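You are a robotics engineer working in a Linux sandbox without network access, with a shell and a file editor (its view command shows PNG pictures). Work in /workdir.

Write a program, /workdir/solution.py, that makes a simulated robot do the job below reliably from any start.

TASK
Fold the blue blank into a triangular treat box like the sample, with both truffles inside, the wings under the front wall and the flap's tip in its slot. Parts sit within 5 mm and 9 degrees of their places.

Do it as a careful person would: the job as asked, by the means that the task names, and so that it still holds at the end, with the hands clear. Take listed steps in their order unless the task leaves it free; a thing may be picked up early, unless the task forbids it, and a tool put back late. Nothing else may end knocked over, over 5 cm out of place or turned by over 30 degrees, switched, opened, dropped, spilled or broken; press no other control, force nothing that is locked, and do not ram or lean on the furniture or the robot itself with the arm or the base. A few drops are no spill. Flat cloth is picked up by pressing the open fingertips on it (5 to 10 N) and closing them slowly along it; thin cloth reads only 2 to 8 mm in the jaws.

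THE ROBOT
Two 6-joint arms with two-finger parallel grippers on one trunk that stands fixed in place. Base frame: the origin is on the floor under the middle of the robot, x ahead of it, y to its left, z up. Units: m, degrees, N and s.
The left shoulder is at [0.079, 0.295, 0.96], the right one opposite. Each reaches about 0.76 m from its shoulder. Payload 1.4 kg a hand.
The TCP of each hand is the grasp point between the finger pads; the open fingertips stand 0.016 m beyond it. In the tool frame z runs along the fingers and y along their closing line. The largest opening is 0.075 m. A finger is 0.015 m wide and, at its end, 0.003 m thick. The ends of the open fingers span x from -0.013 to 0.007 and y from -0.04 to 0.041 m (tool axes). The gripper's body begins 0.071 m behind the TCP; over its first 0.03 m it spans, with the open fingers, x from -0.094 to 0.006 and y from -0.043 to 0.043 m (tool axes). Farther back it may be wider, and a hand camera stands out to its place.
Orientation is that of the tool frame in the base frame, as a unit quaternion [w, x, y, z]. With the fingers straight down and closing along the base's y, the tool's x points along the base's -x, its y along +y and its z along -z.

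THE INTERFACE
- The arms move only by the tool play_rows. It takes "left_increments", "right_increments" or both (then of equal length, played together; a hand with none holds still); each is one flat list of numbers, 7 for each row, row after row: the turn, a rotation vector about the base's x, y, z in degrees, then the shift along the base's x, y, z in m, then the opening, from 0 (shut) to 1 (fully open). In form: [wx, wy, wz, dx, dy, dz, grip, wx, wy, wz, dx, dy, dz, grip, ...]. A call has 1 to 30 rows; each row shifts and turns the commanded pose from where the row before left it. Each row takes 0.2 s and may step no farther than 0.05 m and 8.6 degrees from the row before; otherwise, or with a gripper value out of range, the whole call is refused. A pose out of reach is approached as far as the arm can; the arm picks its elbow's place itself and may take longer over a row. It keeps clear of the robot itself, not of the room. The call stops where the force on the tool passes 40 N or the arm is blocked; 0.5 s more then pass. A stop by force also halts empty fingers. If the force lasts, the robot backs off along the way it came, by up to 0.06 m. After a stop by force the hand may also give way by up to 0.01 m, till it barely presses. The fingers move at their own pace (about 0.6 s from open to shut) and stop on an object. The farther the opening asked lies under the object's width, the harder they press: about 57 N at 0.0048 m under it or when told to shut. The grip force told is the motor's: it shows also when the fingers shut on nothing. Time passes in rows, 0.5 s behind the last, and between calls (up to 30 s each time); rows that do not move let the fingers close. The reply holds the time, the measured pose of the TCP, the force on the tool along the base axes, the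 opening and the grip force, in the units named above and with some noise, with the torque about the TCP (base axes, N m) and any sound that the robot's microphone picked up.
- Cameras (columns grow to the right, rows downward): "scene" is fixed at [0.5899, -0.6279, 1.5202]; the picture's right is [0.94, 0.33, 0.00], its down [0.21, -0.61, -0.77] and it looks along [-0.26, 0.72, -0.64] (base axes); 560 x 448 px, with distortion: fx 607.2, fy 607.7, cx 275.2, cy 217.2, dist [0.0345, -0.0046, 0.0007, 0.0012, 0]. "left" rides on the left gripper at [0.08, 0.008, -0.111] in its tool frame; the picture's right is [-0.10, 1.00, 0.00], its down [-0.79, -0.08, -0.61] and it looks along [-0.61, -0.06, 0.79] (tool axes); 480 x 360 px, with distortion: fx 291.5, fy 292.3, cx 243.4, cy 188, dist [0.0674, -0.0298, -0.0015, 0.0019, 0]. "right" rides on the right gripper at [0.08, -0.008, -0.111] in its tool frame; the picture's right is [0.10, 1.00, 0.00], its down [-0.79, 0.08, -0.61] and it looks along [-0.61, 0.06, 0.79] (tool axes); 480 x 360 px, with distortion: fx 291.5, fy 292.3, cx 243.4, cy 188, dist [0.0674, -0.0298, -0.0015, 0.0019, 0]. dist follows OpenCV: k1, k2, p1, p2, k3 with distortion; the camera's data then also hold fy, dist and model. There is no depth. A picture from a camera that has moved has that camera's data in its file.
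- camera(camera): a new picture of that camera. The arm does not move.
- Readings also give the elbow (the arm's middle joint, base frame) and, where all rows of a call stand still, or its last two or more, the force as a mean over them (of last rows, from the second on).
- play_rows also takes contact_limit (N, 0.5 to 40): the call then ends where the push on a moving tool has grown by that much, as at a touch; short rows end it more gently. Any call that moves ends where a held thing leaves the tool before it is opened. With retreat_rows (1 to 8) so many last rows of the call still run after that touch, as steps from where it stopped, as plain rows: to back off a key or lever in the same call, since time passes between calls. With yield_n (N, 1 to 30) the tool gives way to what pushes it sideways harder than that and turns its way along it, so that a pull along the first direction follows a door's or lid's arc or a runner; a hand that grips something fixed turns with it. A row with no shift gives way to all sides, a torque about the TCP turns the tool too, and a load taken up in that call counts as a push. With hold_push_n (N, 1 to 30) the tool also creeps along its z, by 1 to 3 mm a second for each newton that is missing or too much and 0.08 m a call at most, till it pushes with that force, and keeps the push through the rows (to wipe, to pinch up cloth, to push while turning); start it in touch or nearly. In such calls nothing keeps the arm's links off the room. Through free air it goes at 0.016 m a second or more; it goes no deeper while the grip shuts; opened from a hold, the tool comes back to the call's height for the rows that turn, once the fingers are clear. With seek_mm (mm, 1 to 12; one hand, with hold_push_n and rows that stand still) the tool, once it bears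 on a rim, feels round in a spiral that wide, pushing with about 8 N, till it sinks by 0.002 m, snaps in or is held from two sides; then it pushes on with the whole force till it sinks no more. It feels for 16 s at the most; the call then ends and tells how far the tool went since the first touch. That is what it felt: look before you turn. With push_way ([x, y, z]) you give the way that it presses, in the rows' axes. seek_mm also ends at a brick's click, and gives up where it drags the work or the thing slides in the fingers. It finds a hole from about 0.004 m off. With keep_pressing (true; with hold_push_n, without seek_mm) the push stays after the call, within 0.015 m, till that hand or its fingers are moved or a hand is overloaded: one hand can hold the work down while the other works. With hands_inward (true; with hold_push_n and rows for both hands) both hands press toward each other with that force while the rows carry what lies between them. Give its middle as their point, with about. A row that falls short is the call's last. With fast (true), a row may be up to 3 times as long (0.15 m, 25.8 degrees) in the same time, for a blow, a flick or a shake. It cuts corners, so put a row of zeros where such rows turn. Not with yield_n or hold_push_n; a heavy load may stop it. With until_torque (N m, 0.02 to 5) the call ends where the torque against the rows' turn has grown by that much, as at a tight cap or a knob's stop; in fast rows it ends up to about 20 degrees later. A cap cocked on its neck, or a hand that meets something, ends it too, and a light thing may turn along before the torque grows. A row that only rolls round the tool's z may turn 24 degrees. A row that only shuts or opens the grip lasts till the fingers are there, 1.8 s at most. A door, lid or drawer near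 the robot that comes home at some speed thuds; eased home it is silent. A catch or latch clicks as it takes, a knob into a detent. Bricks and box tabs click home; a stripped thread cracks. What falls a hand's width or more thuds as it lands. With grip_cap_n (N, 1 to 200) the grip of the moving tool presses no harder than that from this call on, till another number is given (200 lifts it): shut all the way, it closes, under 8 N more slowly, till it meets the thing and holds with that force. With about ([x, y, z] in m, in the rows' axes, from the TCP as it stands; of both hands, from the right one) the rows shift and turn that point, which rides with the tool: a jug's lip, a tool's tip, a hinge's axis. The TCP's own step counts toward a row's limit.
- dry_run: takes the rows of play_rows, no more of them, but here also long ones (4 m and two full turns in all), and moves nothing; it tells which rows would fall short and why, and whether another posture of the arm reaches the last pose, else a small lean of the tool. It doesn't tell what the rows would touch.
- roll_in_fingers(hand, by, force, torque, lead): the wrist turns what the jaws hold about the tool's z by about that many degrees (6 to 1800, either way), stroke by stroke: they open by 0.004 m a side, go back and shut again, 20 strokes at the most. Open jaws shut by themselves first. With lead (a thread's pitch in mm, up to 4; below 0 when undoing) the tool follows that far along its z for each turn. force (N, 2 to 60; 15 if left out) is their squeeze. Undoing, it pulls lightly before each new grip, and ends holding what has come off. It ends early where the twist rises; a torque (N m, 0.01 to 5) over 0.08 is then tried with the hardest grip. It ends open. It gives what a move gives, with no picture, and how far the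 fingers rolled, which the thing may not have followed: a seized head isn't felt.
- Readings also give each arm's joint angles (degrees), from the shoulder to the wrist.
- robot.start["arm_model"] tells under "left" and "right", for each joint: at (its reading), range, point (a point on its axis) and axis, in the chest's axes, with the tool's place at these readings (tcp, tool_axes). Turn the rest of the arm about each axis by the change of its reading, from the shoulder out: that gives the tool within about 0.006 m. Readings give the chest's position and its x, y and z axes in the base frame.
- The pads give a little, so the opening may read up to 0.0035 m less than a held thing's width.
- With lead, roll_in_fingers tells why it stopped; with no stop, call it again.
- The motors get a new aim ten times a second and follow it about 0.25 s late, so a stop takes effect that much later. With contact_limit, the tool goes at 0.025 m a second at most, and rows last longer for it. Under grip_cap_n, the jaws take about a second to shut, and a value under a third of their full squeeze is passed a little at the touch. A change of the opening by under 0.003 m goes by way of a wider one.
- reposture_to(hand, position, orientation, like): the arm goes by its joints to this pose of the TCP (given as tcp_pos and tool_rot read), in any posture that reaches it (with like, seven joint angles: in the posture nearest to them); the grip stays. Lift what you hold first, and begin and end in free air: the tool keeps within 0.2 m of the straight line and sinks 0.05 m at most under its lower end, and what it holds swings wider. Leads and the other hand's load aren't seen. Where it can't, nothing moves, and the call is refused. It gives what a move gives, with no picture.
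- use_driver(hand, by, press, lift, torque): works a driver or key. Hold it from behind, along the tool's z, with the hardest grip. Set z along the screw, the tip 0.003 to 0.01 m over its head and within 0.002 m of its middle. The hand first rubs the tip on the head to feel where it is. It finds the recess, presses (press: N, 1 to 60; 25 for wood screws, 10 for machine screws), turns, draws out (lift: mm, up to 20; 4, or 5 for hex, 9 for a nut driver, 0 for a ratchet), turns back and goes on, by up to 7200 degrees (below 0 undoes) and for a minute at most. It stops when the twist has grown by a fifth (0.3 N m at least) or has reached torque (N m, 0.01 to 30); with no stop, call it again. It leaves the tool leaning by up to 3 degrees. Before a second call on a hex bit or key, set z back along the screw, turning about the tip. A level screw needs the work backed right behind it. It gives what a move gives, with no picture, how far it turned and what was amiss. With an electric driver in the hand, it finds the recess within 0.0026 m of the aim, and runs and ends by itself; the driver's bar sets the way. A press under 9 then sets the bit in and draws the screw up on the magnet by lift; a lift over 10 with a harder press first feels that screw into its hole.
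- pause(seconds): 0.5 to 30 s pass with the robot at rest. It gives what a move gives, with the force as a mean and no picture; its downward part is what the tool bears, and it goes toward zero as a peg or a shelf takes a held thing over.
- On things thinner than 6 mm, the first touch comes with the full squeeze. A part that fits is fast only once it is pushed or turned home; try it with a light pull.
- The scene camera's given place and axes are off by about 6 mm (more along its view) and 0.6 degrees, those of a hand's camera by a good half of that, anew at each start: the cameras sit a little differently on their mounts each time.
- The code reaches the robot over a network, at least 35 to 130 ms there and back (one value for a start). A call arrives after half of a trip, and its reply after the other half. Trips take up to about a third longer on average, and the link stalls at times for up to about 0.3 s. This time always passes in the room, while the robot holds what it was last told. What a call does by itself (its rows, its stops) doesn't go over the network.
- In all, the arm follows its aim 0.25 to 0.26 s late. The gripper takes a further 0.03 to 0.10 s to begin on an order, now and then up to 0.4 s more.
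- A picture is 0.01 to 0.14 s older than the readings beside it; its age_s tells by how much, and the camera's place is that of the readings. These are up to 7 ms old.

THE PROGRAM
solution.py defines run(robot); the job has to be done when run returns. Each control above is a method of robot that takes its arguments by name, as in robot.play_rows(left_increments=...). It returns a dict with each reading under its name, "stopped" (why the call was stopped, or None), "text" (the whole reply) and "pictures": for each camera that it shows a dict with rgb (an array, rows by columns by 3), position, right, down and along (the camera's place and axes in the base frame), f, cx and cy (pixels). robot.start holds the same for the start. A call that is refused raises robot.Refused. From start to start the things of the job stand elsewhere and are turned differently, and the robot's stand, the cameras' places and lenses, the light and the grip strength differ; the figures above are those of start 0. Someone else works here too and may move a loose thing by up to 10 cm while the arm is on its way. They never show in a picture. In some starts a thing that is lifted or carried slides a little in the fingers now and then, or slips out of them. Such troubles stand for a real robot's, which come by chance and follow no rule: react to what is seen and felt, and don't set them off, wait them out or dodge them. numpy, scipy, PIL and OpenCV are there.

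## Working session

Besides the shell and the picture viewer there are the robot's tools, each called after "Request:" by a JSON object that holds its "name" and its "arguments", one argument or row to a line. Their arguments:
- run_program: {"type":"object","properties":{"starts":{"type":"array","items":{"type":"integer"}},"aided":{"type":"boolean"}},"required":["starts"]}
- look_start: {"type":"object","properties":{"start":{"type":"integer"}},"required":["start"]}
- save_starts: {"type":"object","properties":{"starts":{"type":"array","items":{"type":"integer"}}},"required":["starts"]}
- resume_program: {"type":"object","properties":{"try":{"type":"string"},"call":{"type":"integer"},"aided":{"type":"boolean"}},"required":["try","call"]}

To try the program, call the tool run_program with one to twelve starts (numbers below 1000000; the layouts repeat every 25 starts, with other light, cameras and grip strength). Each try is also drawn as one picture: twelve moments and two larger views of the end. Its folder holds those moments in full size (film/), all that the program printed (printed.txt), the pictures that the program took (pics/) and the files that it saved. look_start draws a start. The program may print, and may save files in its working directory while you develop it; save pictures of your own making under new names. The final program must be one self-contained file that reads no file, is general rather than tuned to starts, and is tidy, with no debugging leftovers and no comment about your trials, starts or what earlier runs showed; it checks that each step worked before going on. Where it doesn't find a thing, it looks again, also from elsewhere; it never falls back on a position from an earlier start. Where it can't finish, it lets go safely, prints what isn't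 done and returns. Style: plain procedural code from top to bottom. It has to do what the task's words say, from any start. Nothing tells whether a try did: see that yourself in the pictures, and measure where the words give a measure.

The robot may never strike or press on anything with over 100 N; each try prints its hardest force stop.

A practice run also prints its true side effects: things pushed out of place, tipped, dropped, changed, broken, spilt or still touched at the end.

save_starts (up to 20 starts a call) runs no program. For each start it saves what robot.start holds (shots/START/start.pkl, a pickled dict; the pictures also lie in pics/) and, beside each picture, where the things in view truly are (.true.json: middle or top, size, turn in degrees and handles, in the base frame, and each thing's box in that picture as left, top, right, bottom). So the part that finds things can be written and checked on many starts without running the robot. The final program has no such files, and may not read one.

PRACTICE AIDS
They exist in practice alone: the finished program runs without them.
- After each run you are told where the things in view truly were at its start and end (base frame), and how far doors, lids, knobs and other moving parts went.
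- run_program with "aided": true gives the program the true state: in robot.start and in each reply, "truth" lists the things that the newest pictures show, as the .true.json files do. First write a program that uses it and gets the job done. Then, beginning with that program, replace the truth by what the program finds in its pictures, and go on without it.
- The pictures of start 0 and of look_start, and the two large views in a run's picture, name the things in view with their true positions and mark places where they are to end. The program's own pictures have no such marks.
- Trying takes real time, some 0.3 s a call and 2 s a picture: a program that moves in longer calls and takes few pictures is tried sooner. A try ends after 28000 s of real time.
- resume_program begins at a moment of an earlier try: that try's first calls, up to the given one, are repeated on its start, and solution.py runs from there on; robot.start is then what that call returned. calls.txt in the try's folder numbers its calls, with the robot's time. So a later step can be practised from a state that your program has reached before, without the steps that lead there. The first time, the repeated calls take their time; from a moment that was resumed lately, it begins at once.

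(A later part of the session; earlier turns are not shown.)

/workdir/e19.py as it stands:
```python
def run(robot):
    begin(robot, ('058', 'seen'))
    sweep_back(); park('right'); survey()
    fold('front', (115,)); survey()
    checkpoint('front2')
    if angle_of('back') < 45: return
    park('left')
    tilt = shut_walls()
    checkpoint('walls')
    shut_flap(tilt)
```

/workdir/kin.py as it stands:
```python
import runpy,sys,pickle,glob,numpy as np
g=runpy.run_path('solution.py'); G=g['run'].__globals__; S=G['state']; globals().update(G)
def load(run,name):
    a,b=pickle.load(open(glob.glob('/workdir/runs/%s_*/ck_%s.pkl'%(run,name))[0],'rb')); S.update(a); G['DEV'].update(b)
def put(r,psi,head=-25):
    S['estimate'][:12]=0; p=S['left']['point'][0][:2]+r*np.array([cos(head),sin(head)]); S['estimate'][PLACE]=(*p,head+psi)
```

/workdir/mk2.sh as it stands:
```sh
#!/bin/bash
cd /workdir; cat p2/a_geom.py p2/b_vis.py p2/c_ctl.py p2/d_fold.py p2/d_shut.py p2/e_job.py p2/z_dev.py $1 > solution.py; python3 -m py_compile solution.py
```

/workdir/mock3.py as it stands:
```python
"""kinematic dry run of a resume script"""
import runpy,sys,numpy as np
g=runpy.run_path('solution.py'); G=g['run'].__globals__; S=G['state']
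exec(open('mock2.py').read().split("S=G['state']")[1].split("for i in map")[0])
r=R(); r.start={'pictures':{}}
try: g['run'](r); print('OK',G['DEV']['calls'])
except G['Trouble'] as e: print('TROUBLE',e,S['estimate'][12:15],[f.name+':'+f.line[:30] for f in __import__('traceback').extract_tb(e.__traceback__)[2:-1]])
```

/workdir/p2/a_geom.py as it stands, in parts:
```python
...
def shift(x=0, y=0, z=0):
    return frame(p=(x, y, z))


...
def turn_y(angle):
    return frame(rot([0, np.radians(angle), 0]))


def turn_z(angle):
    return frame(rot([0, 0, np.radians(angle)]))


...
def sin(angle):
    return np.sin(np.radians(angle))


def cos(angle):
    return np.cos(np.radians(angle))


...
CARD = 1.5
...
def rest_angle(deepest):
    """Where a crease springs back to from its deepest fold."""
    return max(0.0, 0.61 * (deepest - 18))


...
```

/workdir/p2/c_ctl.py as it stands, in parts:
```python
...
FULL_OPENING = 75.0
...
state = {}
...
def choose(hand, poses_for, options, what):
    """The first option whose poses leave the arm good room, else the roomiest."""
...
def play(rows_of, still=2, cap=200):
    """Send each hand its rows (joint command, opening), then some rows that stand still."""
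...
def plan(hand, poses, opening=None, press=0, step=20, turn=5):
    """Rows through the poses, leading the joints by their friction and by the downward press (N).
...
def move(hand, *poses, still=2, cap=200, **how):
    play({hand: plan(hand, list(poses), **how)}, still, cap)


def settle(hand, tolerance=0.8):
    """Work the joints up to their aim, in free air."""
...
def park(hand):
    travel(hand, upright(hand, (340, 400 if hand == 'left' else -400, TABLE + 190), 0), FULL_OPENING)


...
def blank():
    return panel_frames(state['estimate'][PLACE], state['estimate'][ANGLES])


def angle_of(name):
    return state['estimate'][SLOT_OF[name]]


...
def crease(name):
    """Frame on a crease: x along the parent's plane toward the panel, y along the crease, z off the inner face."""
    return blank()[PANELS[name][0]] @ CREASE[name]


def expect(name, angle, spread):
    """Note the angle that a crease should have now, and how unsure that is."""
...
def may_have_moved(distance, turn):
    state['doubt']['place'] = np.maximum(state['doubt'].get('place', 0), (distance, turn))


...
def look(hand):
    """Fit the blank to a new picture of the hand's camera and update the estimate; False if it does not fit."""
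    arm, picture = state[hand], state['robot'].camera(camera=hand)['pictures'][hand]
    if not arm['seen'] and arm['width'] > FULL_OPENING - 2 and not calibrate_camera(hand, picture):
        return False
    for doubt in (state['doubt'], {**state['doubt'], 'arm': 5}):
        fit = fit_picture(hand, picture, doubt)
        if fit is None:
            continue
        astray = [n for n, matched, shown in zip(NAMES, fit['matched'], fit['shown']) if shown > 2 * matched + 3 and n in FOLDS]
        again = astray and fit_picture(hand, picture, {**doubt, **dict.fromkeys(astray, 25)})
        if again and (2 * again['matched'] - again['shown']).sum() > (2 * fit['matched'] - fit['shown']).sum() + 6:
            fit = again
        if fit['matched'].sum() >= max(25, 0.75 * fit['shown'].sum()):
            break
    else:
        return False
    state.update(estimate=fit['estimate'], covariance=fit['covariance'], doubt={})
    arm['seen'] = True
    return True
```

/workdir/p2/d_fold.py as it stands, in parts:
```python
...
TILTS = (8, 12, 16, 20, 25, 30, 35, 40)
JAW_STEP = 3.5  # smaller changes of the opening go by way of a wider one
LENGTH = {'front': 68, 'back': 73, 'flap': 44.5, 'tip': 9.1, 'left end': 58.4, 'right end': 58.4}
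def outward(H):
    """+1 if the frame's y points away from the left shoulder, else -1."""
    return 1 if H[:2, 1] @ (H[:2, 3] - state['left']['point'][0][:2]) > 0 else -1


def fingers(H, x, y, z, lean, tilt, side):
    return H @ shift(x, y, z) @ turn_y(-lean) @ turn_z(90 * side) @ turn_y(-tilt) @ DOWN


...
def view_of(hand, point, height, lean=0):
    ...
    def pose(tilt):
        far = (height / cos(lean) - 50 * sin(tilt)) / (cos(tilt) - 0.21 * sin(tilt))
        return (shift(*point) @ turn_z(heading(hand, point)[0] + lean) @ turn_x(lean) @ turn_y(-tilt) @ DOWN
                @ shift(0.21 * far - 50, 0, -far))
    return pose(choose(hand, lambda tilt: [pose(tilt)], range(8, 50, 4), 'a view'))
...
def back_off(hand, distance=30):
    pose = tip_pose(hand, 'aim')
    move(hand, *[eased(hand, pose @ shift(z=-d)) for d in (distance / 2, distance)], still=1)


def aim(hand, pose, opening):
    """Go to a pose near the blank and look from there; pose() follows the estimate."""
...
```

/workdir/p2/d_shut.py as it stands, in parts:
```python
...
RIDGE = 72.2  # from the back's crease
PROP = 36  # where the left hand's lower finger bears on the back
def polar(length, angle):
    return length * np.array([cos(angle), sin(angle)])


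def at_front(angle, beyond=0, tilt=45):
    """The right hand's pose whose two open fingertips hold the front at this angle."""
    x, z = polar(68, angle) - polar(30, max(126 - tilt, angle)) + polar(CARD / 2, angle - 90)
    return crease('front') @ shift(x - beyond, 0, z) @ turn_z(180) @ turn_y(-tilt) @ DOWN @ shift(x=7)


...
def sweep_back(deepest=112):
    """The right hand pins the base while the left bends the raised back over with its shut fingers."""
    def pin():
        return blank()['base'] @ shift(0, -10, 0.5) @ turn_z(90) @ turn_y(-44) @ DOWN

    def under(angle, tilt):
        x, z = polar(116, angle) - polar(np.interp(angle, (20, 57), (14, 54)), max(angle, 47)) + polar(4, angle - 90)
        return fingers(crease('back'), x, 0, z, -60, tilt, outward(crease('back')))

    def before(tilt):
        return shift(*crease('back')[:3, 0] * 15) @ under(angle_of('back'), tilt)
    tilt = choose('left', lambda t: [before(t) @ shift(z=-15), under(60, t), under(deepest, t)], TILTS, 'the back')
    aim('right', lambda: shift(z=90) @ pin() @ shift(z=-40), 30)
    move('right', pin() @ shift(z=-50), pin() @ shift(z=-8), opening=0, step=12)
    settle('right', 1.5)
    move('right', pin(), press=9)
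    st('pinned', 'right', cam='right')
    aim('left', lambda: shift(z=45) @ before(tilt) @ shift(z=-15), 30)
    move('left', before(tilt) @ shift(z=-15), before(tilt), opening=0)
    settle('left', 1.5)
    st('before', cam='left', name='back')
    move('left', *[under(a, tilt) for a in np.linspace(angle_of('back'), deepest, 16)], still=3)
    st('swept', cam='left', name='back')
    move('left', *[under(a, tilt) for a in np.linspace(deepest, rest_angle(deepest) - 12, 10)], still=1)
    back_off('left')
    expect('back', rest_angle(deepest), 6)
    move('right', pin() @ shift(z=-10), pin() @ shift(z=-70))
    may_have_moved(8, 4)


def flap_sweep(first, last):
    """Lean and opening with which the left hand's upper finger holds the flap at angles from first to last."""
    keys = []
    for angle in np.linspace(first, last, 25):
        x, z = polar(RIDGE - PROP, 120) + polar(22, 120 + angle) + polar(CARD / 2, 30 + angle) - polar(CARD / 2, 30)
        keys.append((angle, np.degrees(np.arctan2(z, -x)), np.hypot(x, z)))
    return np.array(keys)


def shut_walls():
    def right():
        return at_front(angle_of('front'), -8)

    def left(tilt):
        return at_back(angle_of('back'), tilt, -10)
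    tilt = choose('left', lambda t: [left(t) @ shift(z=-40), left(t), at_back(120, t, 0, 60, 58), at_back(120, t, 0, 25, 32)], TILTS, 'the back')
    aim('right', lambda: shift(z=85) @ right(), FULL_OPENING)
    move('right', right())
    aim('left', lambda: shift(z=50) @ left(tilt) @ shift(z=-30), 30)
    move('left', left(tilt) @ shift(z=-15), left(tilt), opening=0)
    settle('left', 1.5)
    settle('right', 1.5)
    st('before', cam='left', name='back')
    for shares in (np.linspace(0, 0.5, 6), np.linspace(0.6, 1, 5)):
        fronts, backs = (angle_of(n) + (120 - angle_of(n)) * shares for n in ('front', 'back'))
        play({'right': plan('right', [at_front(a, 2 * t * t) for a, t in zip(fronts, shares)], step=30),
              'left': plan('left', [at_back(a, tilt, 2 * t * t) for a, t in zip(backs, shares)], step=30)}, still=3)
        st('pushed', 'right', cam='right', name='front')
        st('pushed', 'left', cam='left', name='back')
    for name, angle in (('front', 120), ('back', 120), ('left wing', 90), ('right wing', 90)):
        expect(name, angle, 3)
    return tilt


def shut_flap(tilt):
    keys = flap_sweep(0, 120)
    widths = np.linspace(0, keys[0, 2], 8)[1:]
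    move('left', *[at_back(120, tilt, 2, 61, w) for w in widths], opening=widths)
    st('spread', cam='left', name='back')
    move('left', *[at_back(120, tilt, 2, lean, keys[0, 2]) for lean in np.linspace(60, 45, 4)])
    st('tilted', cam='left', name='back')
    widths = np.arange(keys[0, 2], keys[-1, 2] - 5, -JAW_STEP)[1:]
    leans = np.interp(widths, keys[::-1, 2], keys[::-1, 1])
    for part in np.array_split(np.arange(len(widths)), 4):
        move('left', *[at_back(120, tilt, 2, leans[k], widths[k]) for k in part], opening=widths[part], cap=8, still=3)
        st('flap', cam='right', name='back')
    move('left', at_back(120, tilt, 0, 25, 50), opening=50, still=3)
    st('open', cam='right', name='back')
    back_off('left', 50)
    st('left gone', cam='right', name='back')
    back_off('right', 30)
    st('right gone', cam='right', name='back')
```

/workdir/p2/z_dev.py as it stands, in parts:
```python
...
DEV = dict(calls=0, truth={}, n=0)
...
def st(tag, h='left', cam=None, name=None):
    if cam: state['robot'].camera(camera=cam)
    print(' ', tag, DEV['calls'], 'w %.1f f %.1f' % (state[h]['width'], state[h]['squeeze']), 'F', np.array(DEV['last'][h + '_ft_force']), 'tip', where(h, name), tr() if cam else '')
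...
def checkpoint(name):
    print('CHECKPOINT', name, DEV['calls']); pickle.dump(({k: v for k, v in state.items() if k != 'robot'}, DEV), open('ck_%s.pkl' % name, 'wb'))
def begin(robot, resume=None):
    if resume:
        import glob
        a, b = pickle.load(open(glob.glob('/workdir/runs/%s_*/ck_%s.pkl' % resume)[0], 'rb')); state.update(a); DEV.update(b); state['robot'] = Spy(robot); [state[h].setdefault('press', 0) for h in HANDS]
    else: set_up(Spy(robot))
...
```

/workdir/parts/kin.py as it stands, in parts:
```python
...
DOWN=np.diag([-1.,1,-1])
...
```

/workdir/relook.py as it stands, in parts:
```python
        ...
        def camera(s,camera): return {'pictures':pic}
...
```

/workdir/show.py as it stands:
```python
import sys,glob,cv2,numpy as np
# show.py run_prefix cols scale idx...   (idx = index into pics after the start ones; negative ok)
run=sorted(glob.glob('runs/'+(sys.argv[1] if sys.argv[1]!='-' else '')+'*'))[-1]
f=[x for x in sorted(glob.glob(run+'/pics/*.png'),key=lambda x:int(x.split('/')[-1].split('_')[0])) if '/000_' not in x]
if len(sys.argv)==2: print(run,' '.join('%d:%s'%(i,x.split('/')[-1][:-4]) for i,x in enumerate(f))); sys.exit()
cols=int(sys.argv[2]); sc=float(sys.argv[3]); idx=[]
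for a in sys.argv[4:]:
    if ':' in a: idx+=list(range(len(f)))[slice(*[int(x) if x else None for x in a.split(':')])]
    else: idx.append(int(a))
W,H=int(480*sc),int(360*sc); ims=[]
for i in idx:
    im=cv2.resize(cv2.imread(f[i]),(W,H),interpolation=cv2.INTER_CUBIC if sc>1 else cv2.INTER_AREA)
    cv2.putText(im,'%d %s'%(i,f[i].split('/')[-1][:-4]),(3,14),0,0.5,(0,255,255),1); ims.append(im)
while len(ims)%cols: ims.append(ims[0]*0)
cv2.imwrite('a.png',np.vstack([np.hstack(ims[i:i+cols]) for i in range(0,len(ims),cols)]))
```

View /workdir/a.png

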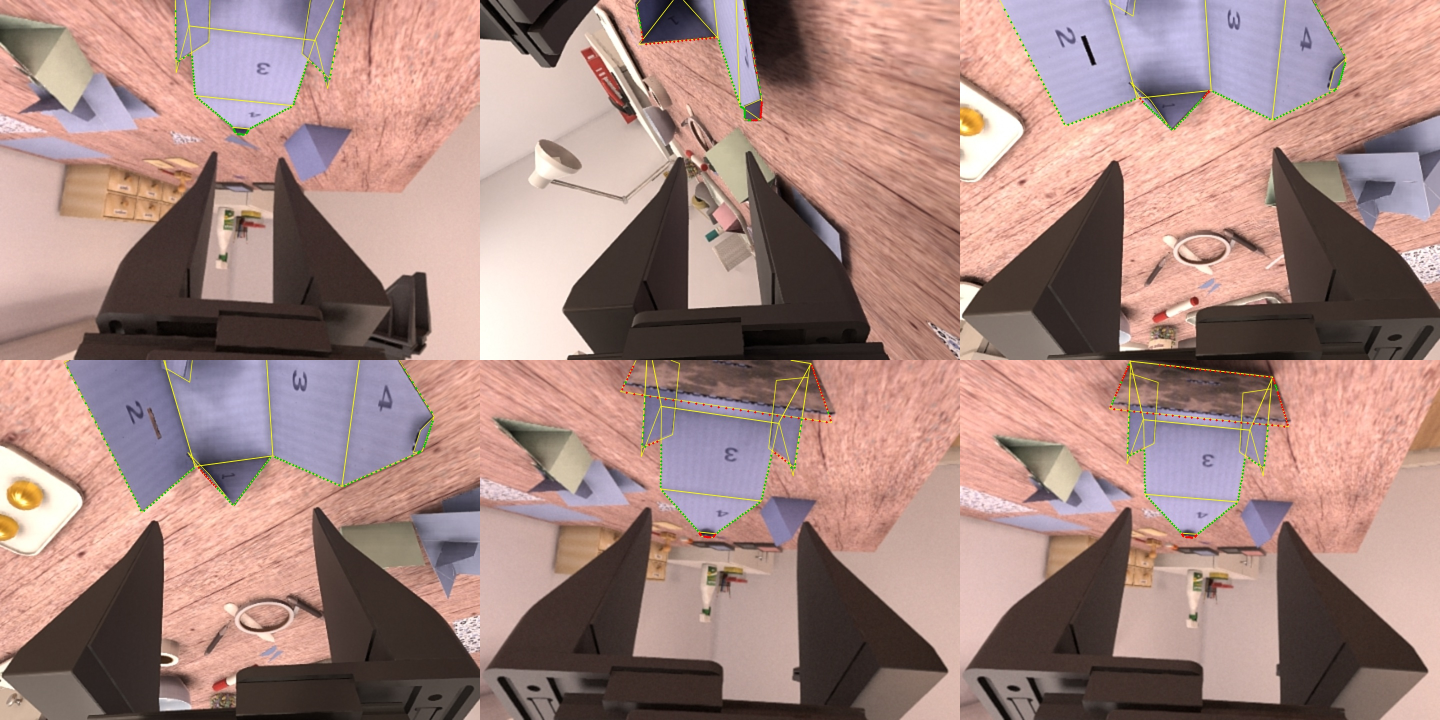

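```bash
cd /workdir; python3 - <<'E'
import re
def sub(f,a,b):
    s=open(f).read(); assert s.count(a)==1,(f,a,s.count(a)); open(f,'w').write(s.replace(a,b))
sub('p2/d_fold.py',"far = (height / cos(lean) - 50 * sin(tilt)) / (cos(tilt) - 0.21 * sin(tilt))","far = (height / cos(lean) - 32 * sin(tilt)) / (cos(tilt) - 0.35 * sin(tilt))")
sub('p2/d_fold.py',"shift(0.21 * far - 50, 0, -far))","shift(0.35 * far - 32, 0, -far))")
sub('p2/c_ctl.py',"for doubt in (state['doubt'], {**state['doubt'], 'arm': 5}):","for doubt in (state['doubt'], {**state['doubt'], 'arm': 4, 'place': np.maximum(state['doubt'].get('place', 0), (45, 12))}):")
sub('p2/d_shut.py',"""    back_off('left')
    expect('back', rest_angle(deepest), 6)""","""    back_off('left', 60)
    expect('back', rest_angle(deepest), 6)""")
sub('p2/d_shut.py',"""    aim('left', lambda: shift(z=50) @ left(tilt) @ shift(z=-30), 30)
    move('left', left(tilt) @ shift(z=-15), left(tilt), opening=0)""","""    aim('left', lambda: left(tilt) @ shift(z=-85), 30)
    move('left', left(tilt) @ shift(z=-70), opening=0, still=3)
    move('left', left(tilt), step=12)""")
sub('p2/d_shut.py',"[left(t) @ shift(z=-40), left(t)","[left(t) @ shift(z=-85), left(t)")
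E
./mk2.sh e19.py; python3 mock3.py | tail -30
```

```text
back:30 a view:8 front:(115,20) a view:8 back:25 OK 319
```

Request:
{"name": "resume_program", "arguments": {
  "try": "runs/058_start3",
  "call": 283,
  "aided": true
}}

```text
start 3: the program ran to its end; ended at 579 s after 76 calls; force stops 0; side effects: wedge front is still touched; wedge back is still touched; wedge left end is still touched; picture: runs/061_start3/film.png
truly, at the start (base frame, m): blue box blank middle [0.49, 0.089, 0.751], turned 5.0 degrees; gold truffle middle [0.424, -0.15, 0.764], turned -84.0 degrees; gold truffle middle [0.43, -0.208, 0.764], turned -84.0 degrees; ruler middle [0.42, -0.58, 0.751], turned -10.0 degrees; finished sample box middle [0.481, 0.365, 0.782], turned -120.0 degrees; blue box blank tip middle [0.476, 0.244, 0.751], turned to 0.0 degrees (shut 90.0, open 0.0); kitchen scale tare button middle [0.604, -0.615, 0.769], slid to -0.0 (shut 0.0, open 0.002); blue box blank flap middle [0.479, 0.213, 0.751], turned to 0.0 degrees (shut 120.0, open 0.0); long blue card offcut middle [0.611, 0.371, 0.75], its own corners [[0.585, 0.423, 0.75], [0.61, 0.332, 0.75], [0.636, 0.356, 0.75], [0.636, 0.356, 0.75]], 100% lying open; blue box blank back middle [0.484, 0.16, 0.751], turned to 0.0 degrees (shut 120.0, open 0.0); kitchen scale middle [0.69, -0.56, 0.759], turned -90.0 degrees; blue box blank left end middle [0.421, 0.083, 0.751], turned to 0.0 degrees (shut 90.0, open 0.0); truffle dish middle [0.427, -0.179, 0.754], turned -84.0 degrees
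truly, at the end (base frame, m): blue box blank middle [0.484, 0.076, 0.794], turned 28.0 degrees; gold truffle middle [0.424, -0.15, 0.764], turned -84.0 degrees; gold truffle middle [0.43, -0.208, 0.764], turned -84.0 degrees; blue box blank left wing middle [0.462, 0.031, 0.808], turned to 79.3 degrees (shut 90.0, open 0.0); blue box blank left end middle [0.443, 0.045, 0.808], turned to 90.6 degrees (shut 90.0, open 0.0); blue box blank back middle [0.476, 0.085, 0.84], turned to 95.1 degrees (shut 120.0, open 0.0); blue box blank front middle [0.502, 0.04, 0.81], turned to 100.4 degrees (shut 120.0, open 0.0); blue box blank flap middle [0.482, 0.067, 0.888], turned to -32.1 degrees (shut 120.0, open 0.0); blue box blank right end middle [0.536, 0.095, 0.814], turned to 73.6 degrees (shut 90.0, open 0.0); blue box blank tip middle [0.483, 0.062, 0.914], turned to 91.6 degrees (shut 90.0, open 0.0); blue box blank right wing middle [0.539, 0.072, 0.815], turned to 82.4 degrees (shut 90.0, open 0.0); truffle dish middle [0.427, -0.179, 0.754], turned -84.0 degrees; base of the mint box middle [0.673, 0.093, 0.774], turned to -0.0 degrees (shut 0.0, open 19.0); right side of the mint box middle [0.677, 0.058, 0.766], turned to 0.0 degrees (shut 0.0, open 19.0); front of the mint box middle [0.696, 0.071, 0.78], turned to -0.0 degrees (shut 0.0, open 19.0); right back gusset of the mint box middle [0.693, 0.048, 0.75], turned to -0.1 degrees (shut 0.0, open 90.0)
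truly, parts that move: blue box blank tip turns from 90 (shut) to 0 (open) degrees: 0 at the start, 0 to 101.4 on the way, 91.6 at the end; kitchen scale tare button slides from 0 (shut) to 2 (open) mm: -0 at the start, -0 to -0 on the way, -0 at the end; blue box blank flap turns from 120 (shut) to 0 (open) degrees: 0 at the start, -67 to 0 on the way, -32.1 at the end; blue box blank back turns from 120 (shut) to 0 (open) degrees: 0 at the start, 0 to 124.3 on the way, 95.1 at the end; blue box blank left end turns from 90 (shut) to 0 (open) degrees: 0 at the start, 0 to 90.6 on the way, 90.6 at the end; blue box blank right wing turns from 90 (shut) to 0 (open) degrees: 68.9 at the start, 68.9 to 96.7 on the way, 82.4 at the end; blue box blank right end turns from 90 (shut) to 0 (open) degrees: 91.4 at the start, 70.1 to 91.4 on the way, 73.6 at the end; blue box blank front turns from 120 (shut) to 0 (open) degrees: 30.7 at the start, 30.6 to 119.1 on the way, 100.4 at the end
 [-10.5  -2.8   6.4] tip [112.4   7.1  21.7] T 482 80 -25 
  swept 302 w 0.0 f 39.2 F [ 4.3  4.  -3.1] tip [-13.6   3.2  56. ] T 483 80 -25 back=108 flap=-14 tip=101
Ll 308 True 191/194 b3.2  j [ 1.3 -2.3 -1.1] [482  88 -24] T 483 79 -25 back=55 flap=-1 tip=97 
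Ll 310 True 88/100 b2.5  j [-0.7 -0.2 -0.5] [482  88 -24] T 483 79 -25  
  around 316 w 16.8 f 0.1 F [ 4.1 -6.3 -0.5] tip [47.9 -0.8 24.1] T 483 79 -25 
  pinched 318 w 0.8 f 26.1 F [ 4.4 -9.5 -2.8] tip [36.1 -0.3 37.1] T 484 80 -25 t1 front=40
  folded 320 w 0.8 f 25.8 F [-5.2  0.9  2.1] tip [-26.5  -2.1  47.9] T 485 85 -25 t1 front=112 Rend=85 Lend=85 Rwing=87 Lwing=87
Ll 325 True 183/184 b2.6  j [ 1.2  5.2 -0.3] [480  84 -25] T 480 75 -25 front=57 back=53 Rwing=69 Lwing=73 ERR Lend+5
CHECKPOINT front2 325
Lr 328 True 75/83 b4.3  j [-2.4  2.1  1.5] [481  84 -24] T 480 75 -25  
Ll 331 True 35/37 b2.9  j [0.6 1.  0.7] [481  83 -24] T 480 75 -25  
  before 335 w 0.0 f 39.1 F [ 2.6  0.6 -1.7] tip [33.8 -0.1 26.9] T 480 75 -25 
  pushed 337 w 75.0 f 0.0 F [-5.4 -4.5  1. ] tip [10.4 -0.7 32.4] T 479 69 -24 t21 front=71 back=65
  pushed 338 w 0.0 f 39.3 F [ 7.9  2.  -3.4] tip [ 4.6  1.3 31.4] T 479 69 -24 t21 
  pushed 340 w 75.0 f 0.1 F [-6.7 -8.3  1.5] tip [ 4.7 -0.5 17.3] T 487 70 -27 t21 front=72 back=124
  pushed 341 w 0.0 f 39.1 F [ 8.4  6.1 -3.8] tip [-6.1 -2.7 24.4] T 487 70 -27 t21 
CHECKPOINT walls 341
  spread 343 w 58.0 f 0.0 F [ 6.3  2.  -2.1] tip [-31.3   0.5  50.4] T 490 63 10 t10 front=96 back=121 Rend=74 Lend=88 Rwing=79 Lwing=77
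  tilted 345 w 58.4 f 1.5 F [ 4.3  1.5 -0.9] tip [-35.2   1.3  52.2] T 495 65 18 t20 front=103 flap=-20 Rend=71 Lend=90 Rwing=85 Lwing=81
  flap 347 w 52.2 f 1.4 F [ 7.   2.  -0.3] tip [-33.4   0.1  48.4] T 500 65 21 t26 front=108 flap=-35 Rwing=89 Lwing=83
  flap 349 w 45.2 f 3.1 F [4.1 2.1 0.1] tip [-32.7   2.7  43.6] T 500 64 29 t29 front=112 flap=-47 Rwing=92 Lwing=85
  flap 351 w 40.4 f 5.8 F [6.3 1.5 1.7] tip [-33.2   0.2  46.8] T 500 62 28 t34 front=118 flap=-67 Rwing=96 Lwing=88
  flap 353 w 40.4 f 5.6 F [-4.5  4.8  5.5] tip [-32.5  -0.2  45.2] T 501 61 28 t34 
  open 355 w 50.2 f 0.1 F [-4.5  3.7  1.4] tip [-31.2   0.3  42.9] T 499 61 33 t28 front=119 flap=-50 Rend=72
  left gone 357 w 50.4 f 0.5 F [ 6.8 -0.9 -1.8] tip [-15.5  23.2  79.6] T 483 96 27 t54 front=109 back=108 flap=-57 tip=99 Rwing=89 Lwing=84
  right gone 359 w 50.2 f 0.2 F [ 6.4 -1.1 -1. ] tip [-18.9  24.3  82.1] T 484 76 28 t28 front=100 back=95 flap=-32 tip=92 Rend=74 Rwing=82 Lwing=79
```

```bash
cd /workdir; python3 show.py 061; python3 show.py 061 3 1 -18:-9
```

```text
runs/061_start3 0:336_right 1:338_right 2:345_right 3:347_left 4:353_left 5:356_left 6:362_left 7:364_left 8:371_left 9:373_left 10:375_left 11:380_left 12:383_right 13:387_left 14:391_left 15:393_right 16:394_left 17:396_right 18:397_left 19:399_left 20:401_left 21:403_right 22:405_right 23:407_right 24:409_right 25:411_right 26:413_right 27:415_right
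```

View /workdir/a.png

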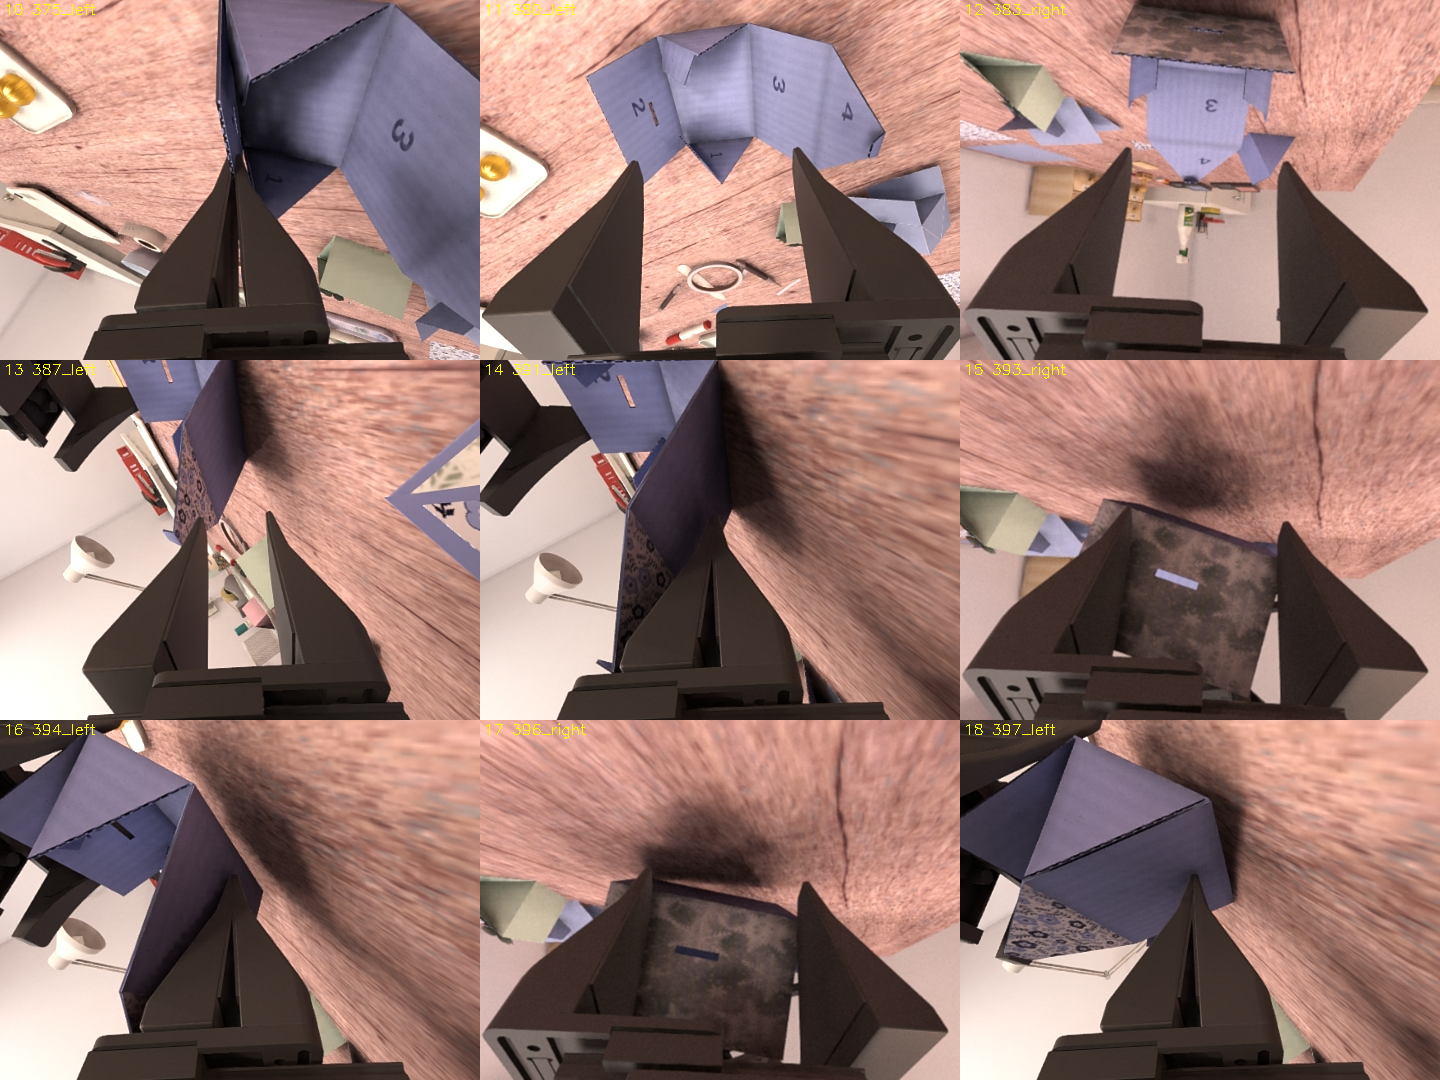

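```bash
cd /workdir
python3 - <<'E'
s=open('p2/d_shut.py').read()
a=s.index('def at_front'); b=s.index('def flap_sweep'); c=s.index('def shut_walls'); d=s.index('def shut_flap')
new1='''def at_front(angle, beyond=0, tilt=42):
    """The right hand's pose whose two open fingers hold the front at this angle."""
    x, z = polar(68, angle) - polar(27, max(126 - tilt, angle)) + polar(CARD / 2, angle - 90)
    return crease('front') @ shift(x - beyond, 0, z) @ turn_z(180) @ turn_y(-tilt) @ DOWN @ shift(x=7)


def at_back(angle, height, lean, tilt, beyond=0, bend=0, opening=0):
    """The left hand's pose, leaning outward, whose lower finger holds the back at this angle, height from its crease."""
    face = max(107 - lean, angle + bend)
    end = polar(RIDGE, angle) + polar(LENGTH['flap'], angle + bend)
    x, z = end - polar(RIDGE + LENGTH['flap'] - height, face) + polar(CARD / 2 + 3 * max(0, sin(180 - lean - face)), face - 90)
    x, z = (x, z) - polar(opening / 2, -lean)
    return fingers(crease('back'), x - beyond, 0, z, -lean, tilt, outward(crease('back')))


def sweep_back(deepest=112):
    """The right hand pins the base while the left bends the raised back over with its shut fingers."""
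    def pin():
        return blank()['base'] @ shift(0, -10, 0.5) @ turn_z(90) @ turn_y(-44) @ DOWN

    def under(angle, tilt, beyond=0):
        return at_back(angle, np.interp(angle, (20, 57), (102, 62)), 60, tilt, beyond)

    def before(tilt):
        return under(angle_of('back'), tilt, -15)
    tilt = choose('left', lambda t: [before(t) @ shift(z=-15), under(60, t), under(deepest, t)], TILTS, 'the back')
    aim('right', lambda: shift(z=90) @ pin() @ shift(z=-40), 30)
    move('right', pin() @ shift(z=-50), pin() @ shift(z=-8), opening=0, step=12)
    settle('right', 1.5)
    move('right', pin(), press=9)
    st('pinned', 'right', cam='right')
    aim('left', lambda: shift(z=45) @ before(tilt) @ shift(z=-15), 30)
    move('left', before(tilt) @ shift(z=-15), before(tilt), opening=0)
    settle('left', 1.5)
    st('before', cam='left', name='back')
    move('left', *[under(a, tilt) for a in np.linspace(angle_of('back'), deepest, 16)], still=3)
    st('swept', cam='left', name='back')
    move('left', *[under(a, tilt) for a in np.linspace(deepest, rest_angle(deepest) - 12, 10)], still=1)
    back_off('left', 60)
    expect('back', rest_angle(deepest), 6)
    move('right', pin() @ shift(z=-10), pin() @ shift(z=-70))
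    may_have_moved(8, 4)


'''
new2='''def shut_walls():
    """Both hands push the walls up by their top edges, which cannot lift the blank, and then shut them from lower down."""
    def left(tilt):
        return at_back(angle_of('back'), 96, 8, tilt, -10)
    tilt = choose('left', lambda t: [shift(z=45) @ left(t), left(t), at_back(100, PROP, 60, t), at_back(120, PROP, 25, t, opening=32)], TILTS, 'the back')
    aim('right', lambda: shift(z=85) @ at_front(angle_of('front'), -8), FULL_OPENING)
    move('right', at_front(angle_of('front'), -8))
    aim('left', lambda: shift(z=45) @ left(tilt), 30)
    move('left', shift(z=30) @ left(tilt), left(tilt), opening=0, step=10)
    settle('left', 1.5)
    settle('right', 1.5)
    st('before', cam='left', name='back')
    # front, back, where the left hand bears, its lean, how far the flap gives
    keys = np.array([(angle_of('front'), angle_of('back'), 96, 8, 0), (79, 85, 96, 12, 10), (84, 102, 92, 40, 11),
                     (86, 102, 72, 52, 0), (103, 103, PROP, 60, 0), (120, 120, PROP, 60, 0)])
    for first, last in zip(keys, keys[1:]):
        steps = np.linspace(first, last, 6)[1:]
        play({'right': plan('right', [at_front(k[0]) for k in steps], step=30, turn=8),
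              'left': plan('left', [at_back(*k[1:4], tilt, bend=k[4]) for k in steps], step=30, turn=8)}, still=2)
        st('pushed', 'right', cam='right', name='front')
        st('pushed', 'left', cam='left', name='back')
    for name, angle in (('front', 120), ('back', 120), ('left wing', 90), ('right wing', 90)):
        expect(name, angle, 3)
    return tilt


def shut_flap(tilt):
    keys = flap_sweep(0, 120)
    widths = np.linspace(0, keys[0, 2], 8)[1:]
    move('left', *[at_back(120, PROP, 63, tilt, opening=w) for w in widths], opening=widths)
    st('spread', cam='left', name='back')
    move('left', *[at_back(120, PROP, lean, tilt, opening=keys[0, 2]) for lean in np.linspace(60, 45, 4)])
    st('tilted', cam='left', name='back')
    widths = np.arange(keys[0, 2], keys[-1, 2] - 5, -JAW_STEP)[1:]
    leans = np.interp(widths, keys[::-1, 2], keys[::-1, 1])
    for part in np.array_split(np.arange(len(widths)), 4):
        move('left', *[at_back(120, PROP, leans[k], tilt, opening=widths[k]) for k in part], opening=widths[part], cap=8, still=3)
        st('flap', cam='right', name='back')
        state['robot'].camera(camera='left')
    move('left', at_back(120, PROP, 25, tilt, opening=50), opening=50, still=3)
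    st('open', cam='right', name='back')
    back_off('left', 50)
    st('left gone', cam='right', name='back')
    back_off('right', 30)
    st('right gone', cam='right', name='back')
'''
open('p2/d_shut.py','w').write(s[:a]+new1+s[b:c]+new2)
E
cat > e20.py <<'E'
def run(robot):
    begin(robot, ('061', 'front2'))
    park('left')
    tilt = shut_walls()
    checkpoint('walls')
    if DEV['truth'].get('back', {}).get('now', 120) < 105: return
    shut_flap(tilt)
E
./mk2.sh e20.py; python3 mock3.py | tail -30; python3 -c "
from kin import *
print(flap_sweep(0,120)[::2])"
```

```text
back:12 OK 335
[[  0.   60.   58.2]
 [ 10.   56.2  58.1]
 [ 20.   52.5  57.6]
 [ 30.   48.7  56.7]
 [ 40.   45.   55.4]
 [ 50.   41.4  53.7]
 [ 60.   37.9  51.6]
 [ 70.   34.5  49.2]
 [ 80.   31.3  46.5]
 [ 90.   28.4  43.4]
 [100.   25.8  40.1]
 [110.   23.6  36.5]
 [120.   22.   32.8]]
```

Request:
{"name": "resume_program", "arguments": {
  "try": "runs/061_start3",
  "call": 325,
  "aided": true
}}

```text
start 3: the program ran to its end; ended at 584 s after 49 calls; force stops 0; side effects: wedge front is still touched; wedge back is still touched; wedge flap is still touched; picture: runs/062_start3/film.png
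truly, at the start (base frame, m): blue box blank middle [0.49, 0.089, 0.751], turned 5.0 degrees; gold truffle middle [0.424, -0.15, 0.764], turned -84.0 degrees; gold truffle middle [0.43, -0.208, 0.764], turned -84.0 degrees; ruler middle [0.42, -0.58, 0.751], turned -10.0 degrees; finished sample box middle [0.481, 0.365, 0.782], turned -120.0 degrees; blue box blank tip middle [0.476, 0.244, 0.751], turned to 0.0 degrees (shut 90.0, open 0.0); kitchen scale tare button middle [0.604, -0.615, 0.769], slid to -0.0 (shut 0.0, open 0.002); blue box blank flap middle [0.479, 0.213, 0.751], turned to 0.0 degrees (shut 120.0, open 0.0); long blue card offcut middle [0.611, 0.371, 0.75], its own corners [[0.585, 0.423, 0.75], [0.61, 0.332, 0.75], [0.636, 0.356, 0.75], [0.636, 0.356, 0.75]], 100% lying open; blue box blank back middle [0.484, 0.16, 0.751], turned to 0.0 degrees (shut 120.0, open 0.0); kitchen scale middle [0.69, -0.56, 0.759], turned -90.0 degrees; blue box blank left end middle [0.421, 0.083, 0.751], turned to 0.0 degrees (shut 90.0, open 0.0); truffle dish middle [0.427, -0.179, 0.754], turned -84.0 degrees
truly, at the end (base frame, m): blue box blank middle [0.482, 0.091, 0.751], turned -25.0 degrees; gold truffle middle [0.424, -0.15, 0.764], turned -84.0 degrees; gold truffle middle [0.43, -0.208, 0.764], turned -84.0 degrees; blue box blank flap middle [0.484, 0.095, 0.827], turned to 57.6 degrees (shut 120.0, open 0.0); blue box blank tip middle [0.472, 0.07, 0.833], turned to 77.2 degrees (shut 90.0, open 0.0); blue box blank front middle [0.465, 0.054, 0.784], turned to 79.9 degrees (shut 120.0, open 0.0); blue box blank back middle [0.494, 0.116, 0.786], turned to 101.7 degrees (shut 120.0, open 0.0); blue box blank right wing middle [0.515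, 0.053, 0.781], turned to 69.0 degrees (shut 90.0, open 0.0); blue box blank left wing middle [0.436, 0.091, 0.78], turned to 73.1 degrees (shut 90.0, open 0.0); blue box blank left end middle [0.436, 0.114, 0.77], turned to 85.5 degrees (shut 90.0, open 0.0); blue box blank right end middle [0.531, 0.068, 0.77], turned to 79.2 degrees (shut 90.0, open 0.0); base of the mint box middle [0.673, 0.093, 0.774], turned to -0.0 degrees (shut 0.0, open 19.0); right side of the mint box middle [0.677, 0.058, 0.766], turned to 0.0 degrees (shut 0.0, open 19.0); truffle dish middle [0.427, -0.179, 0.754], turned -84.0 degrees; front of the mint box middle [0.696, 0.071, 0.78], turned to -0.0 degrees (shut 0.0, open 19.0); right front gusset of the mint box middle [0.697, 0.045, 0.767], turned to 0.0 degrees (shut 0.0, open -90.0)
truly, parts that move: blue box blank tip turns from 90 (shut) to 0 (open) degrees: 0 at the start, 0 to 101.4 on the way, 77.2 at the end; kitchen scale tare button slides from 0 (shut) to 2 (open) mm: -0 at the start, -0 to -0 on the way, -0 at the end; blue box blank flap turns from 120 (shut) to 0 (open) degrees: 0 at the start, -14.4 to 110.7 on the way, 57.6 at the end; blue box blank back turns from 120 (shut) to 0 (open) degrees: 0 at the start, 0 to 124.5 on the way, 101.7 at the end; blue box blank left end turns from 90 (shut) to 0 (open) degrees: 0 at the start, 0 to 88.9 on the way, 85.5 at the end; blue box blank right wing turns from 90 (shut) to 0 (open) degrees: 68.9 at the start, 68.9 to 93.7 on the way, 69 at the end; blue box blank right end turns from 90 (shut) to 0 (open) degrees: 91.4 at the start, 75.9 to 91.4 on the way, 79.2 at the end; blue box blank front turns from 120 (shut) to 0 (open) degrees: 30.7 at the start, 30.6 to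 118.6 on the way, 79.9 at the end
Lr 328 True 81/86 b4.3  j [-3.3  2.5  1.4] [481  83 -24] T 480 75 -25  
Ll 331 True 93/96 b1.7  j [-0.   0.8  0.4] [481  83 -24] T 480 75 -25  
  before 337 w 0.0 f 38.5 F [-4.8  0.3 -0.6] tip [86.2 -2.1 74.5] T 480 75 -25 
  pushed 339 w 75.0 f 0.1 F [-6.1 -4.   1. ] tip [18.7 -0.8 35.9] T 482 79 -26 t1 front=76 back=89 flap=2
  pushed 340 w 0.0 f 38.3 F [ 9.4 -2.1  0.3] tip [ 6.1 -0.2 92.8] T 482 79 -26 t1 
  pushed 342 w 75.0 f 0.5 F [-6.2 -4.5  0.2] tip [14.3 -0.8 35.2] T 484 84 -26 t15 front=89 back=99 Rend=84 Rwing=72
  pushed 343 w 0.0 f 38.7 F [-8.4  0.  -0.3] tip [-20.4   2.2  91.1] T 484 84 -26 t15 
  pushed 345 w 75.0 f 0.2 F [-5.7 -4.9  0.7] tip [11.7 -0.1 37. ] T 483 79 -26 t1 front=81 back=106 Rwing=69
  pushed 346 w 0.0 f 38.7 F [-6.2 -0.8  1.4] tip [-12.4   0.1  73.2] T 483 79 -26 t1 
  pushed 348 w 75.0 f 0.1 F [-6.1 -4.7  1. ] tip [ 1.3 -1.4 34.4] T 484 81 -26 front=88 back=114 Rend=82 Rwing=72
  pushed 349 w 0.0 f 38.7 F [-10.6  -1.4   1.8] tip [-5.1 -0.3 37.1] T 484 81 -26 
  pushed 351 w 75.0 f 0.1 F [-7.  -5.8  1.4] tip [-9.1 -1.  31. ] T 484 80 -26 front=104 back=124 Rend=77 Rwing=84 Lwing=82
  pushed 352 w 0.0 f 37.9 F [10.4  3.9 -2. ] tip [-14.4  -0.2  33.6] T 484 80 -26 
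CHECKPOINT walls 352
  spread 354 w 58.0 f 0.1 F [ 8.7  2.7 -2.4] tip [-30.9  -1.4  57.2] T 481 75 -26 front=110 Rend=76 Rwing=89 Lwing=87
  tilted 356 w 58.0 f 0.2 F [8.4 1.7 0.5] tip [-37.7   1.5  56.2] T 481 76 -26 t2 flap=13
  flap 358 w 51.2 f 0.1 F [8.3 0.  1.9] tip [-41.    0.6  55.3] T 481 76 -26 t2 front=112 back=122 flap=35
  flap 361 w 44.4 f 0.4 F [8.4 0.8 2. ] tip [-37.9  -0.8  51.1] T 482 75 -26 front=115 back=120 flap=64 Rwing=92 Lwing=89
  flap 364 w 37.6 f 0.1 F [8.3 0.8 0.6] tip [-33.5  -1.5  43.3] T 484 76 -26 front=118 back=122 flap=96 Rend=77 Rwing=94 Lwing=90
  flap 367 w 31.2 f 0.6 F [0.2 0.3 2.4] tip [-32.   -0.9  41. ] T 483 76 -26 flap=111
  open 370 w 49.8 f 0.0 F [-4.2  3.5  0.1] tip [-25.4  -0.6  39.6] T 486 81 -26 flap=96 Rend=79
  left gone 372 w 50.2 f 0.1 F [-0.6 -1.5 -3.3] tip [-18.5  11.7  82.6] T 483 91 -27 front=88 back=102 flap=58 tip=77 Rwing=72 Lwing=73
  right gone 374 w 50.2 f 0.2 F [-0.6  0.  -3.3] tip [-18.6  12.8  83. ] T 482 91 -25 front=80 Rwing=69
```

```bash
cd /workdir; python3 show.py 062; python3 show.py 062 3 1 -15:
```

```text
runs/062_start3 0:381_left 1:384_right 2:388_left 3:394_left 4:396_right 5:397_left 6:399_right 7:400_left 8:402_right 9:403_left 10:405_right 11:406_left 12:408_right 13:409_left 14:411_left 15:413_left 16:415_right 17:416_left 18:418_right 19:419_left 20:421_right 21:422_left 22:425_right 23:426_left 24:428_right 25:430_right 26:432_right
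```

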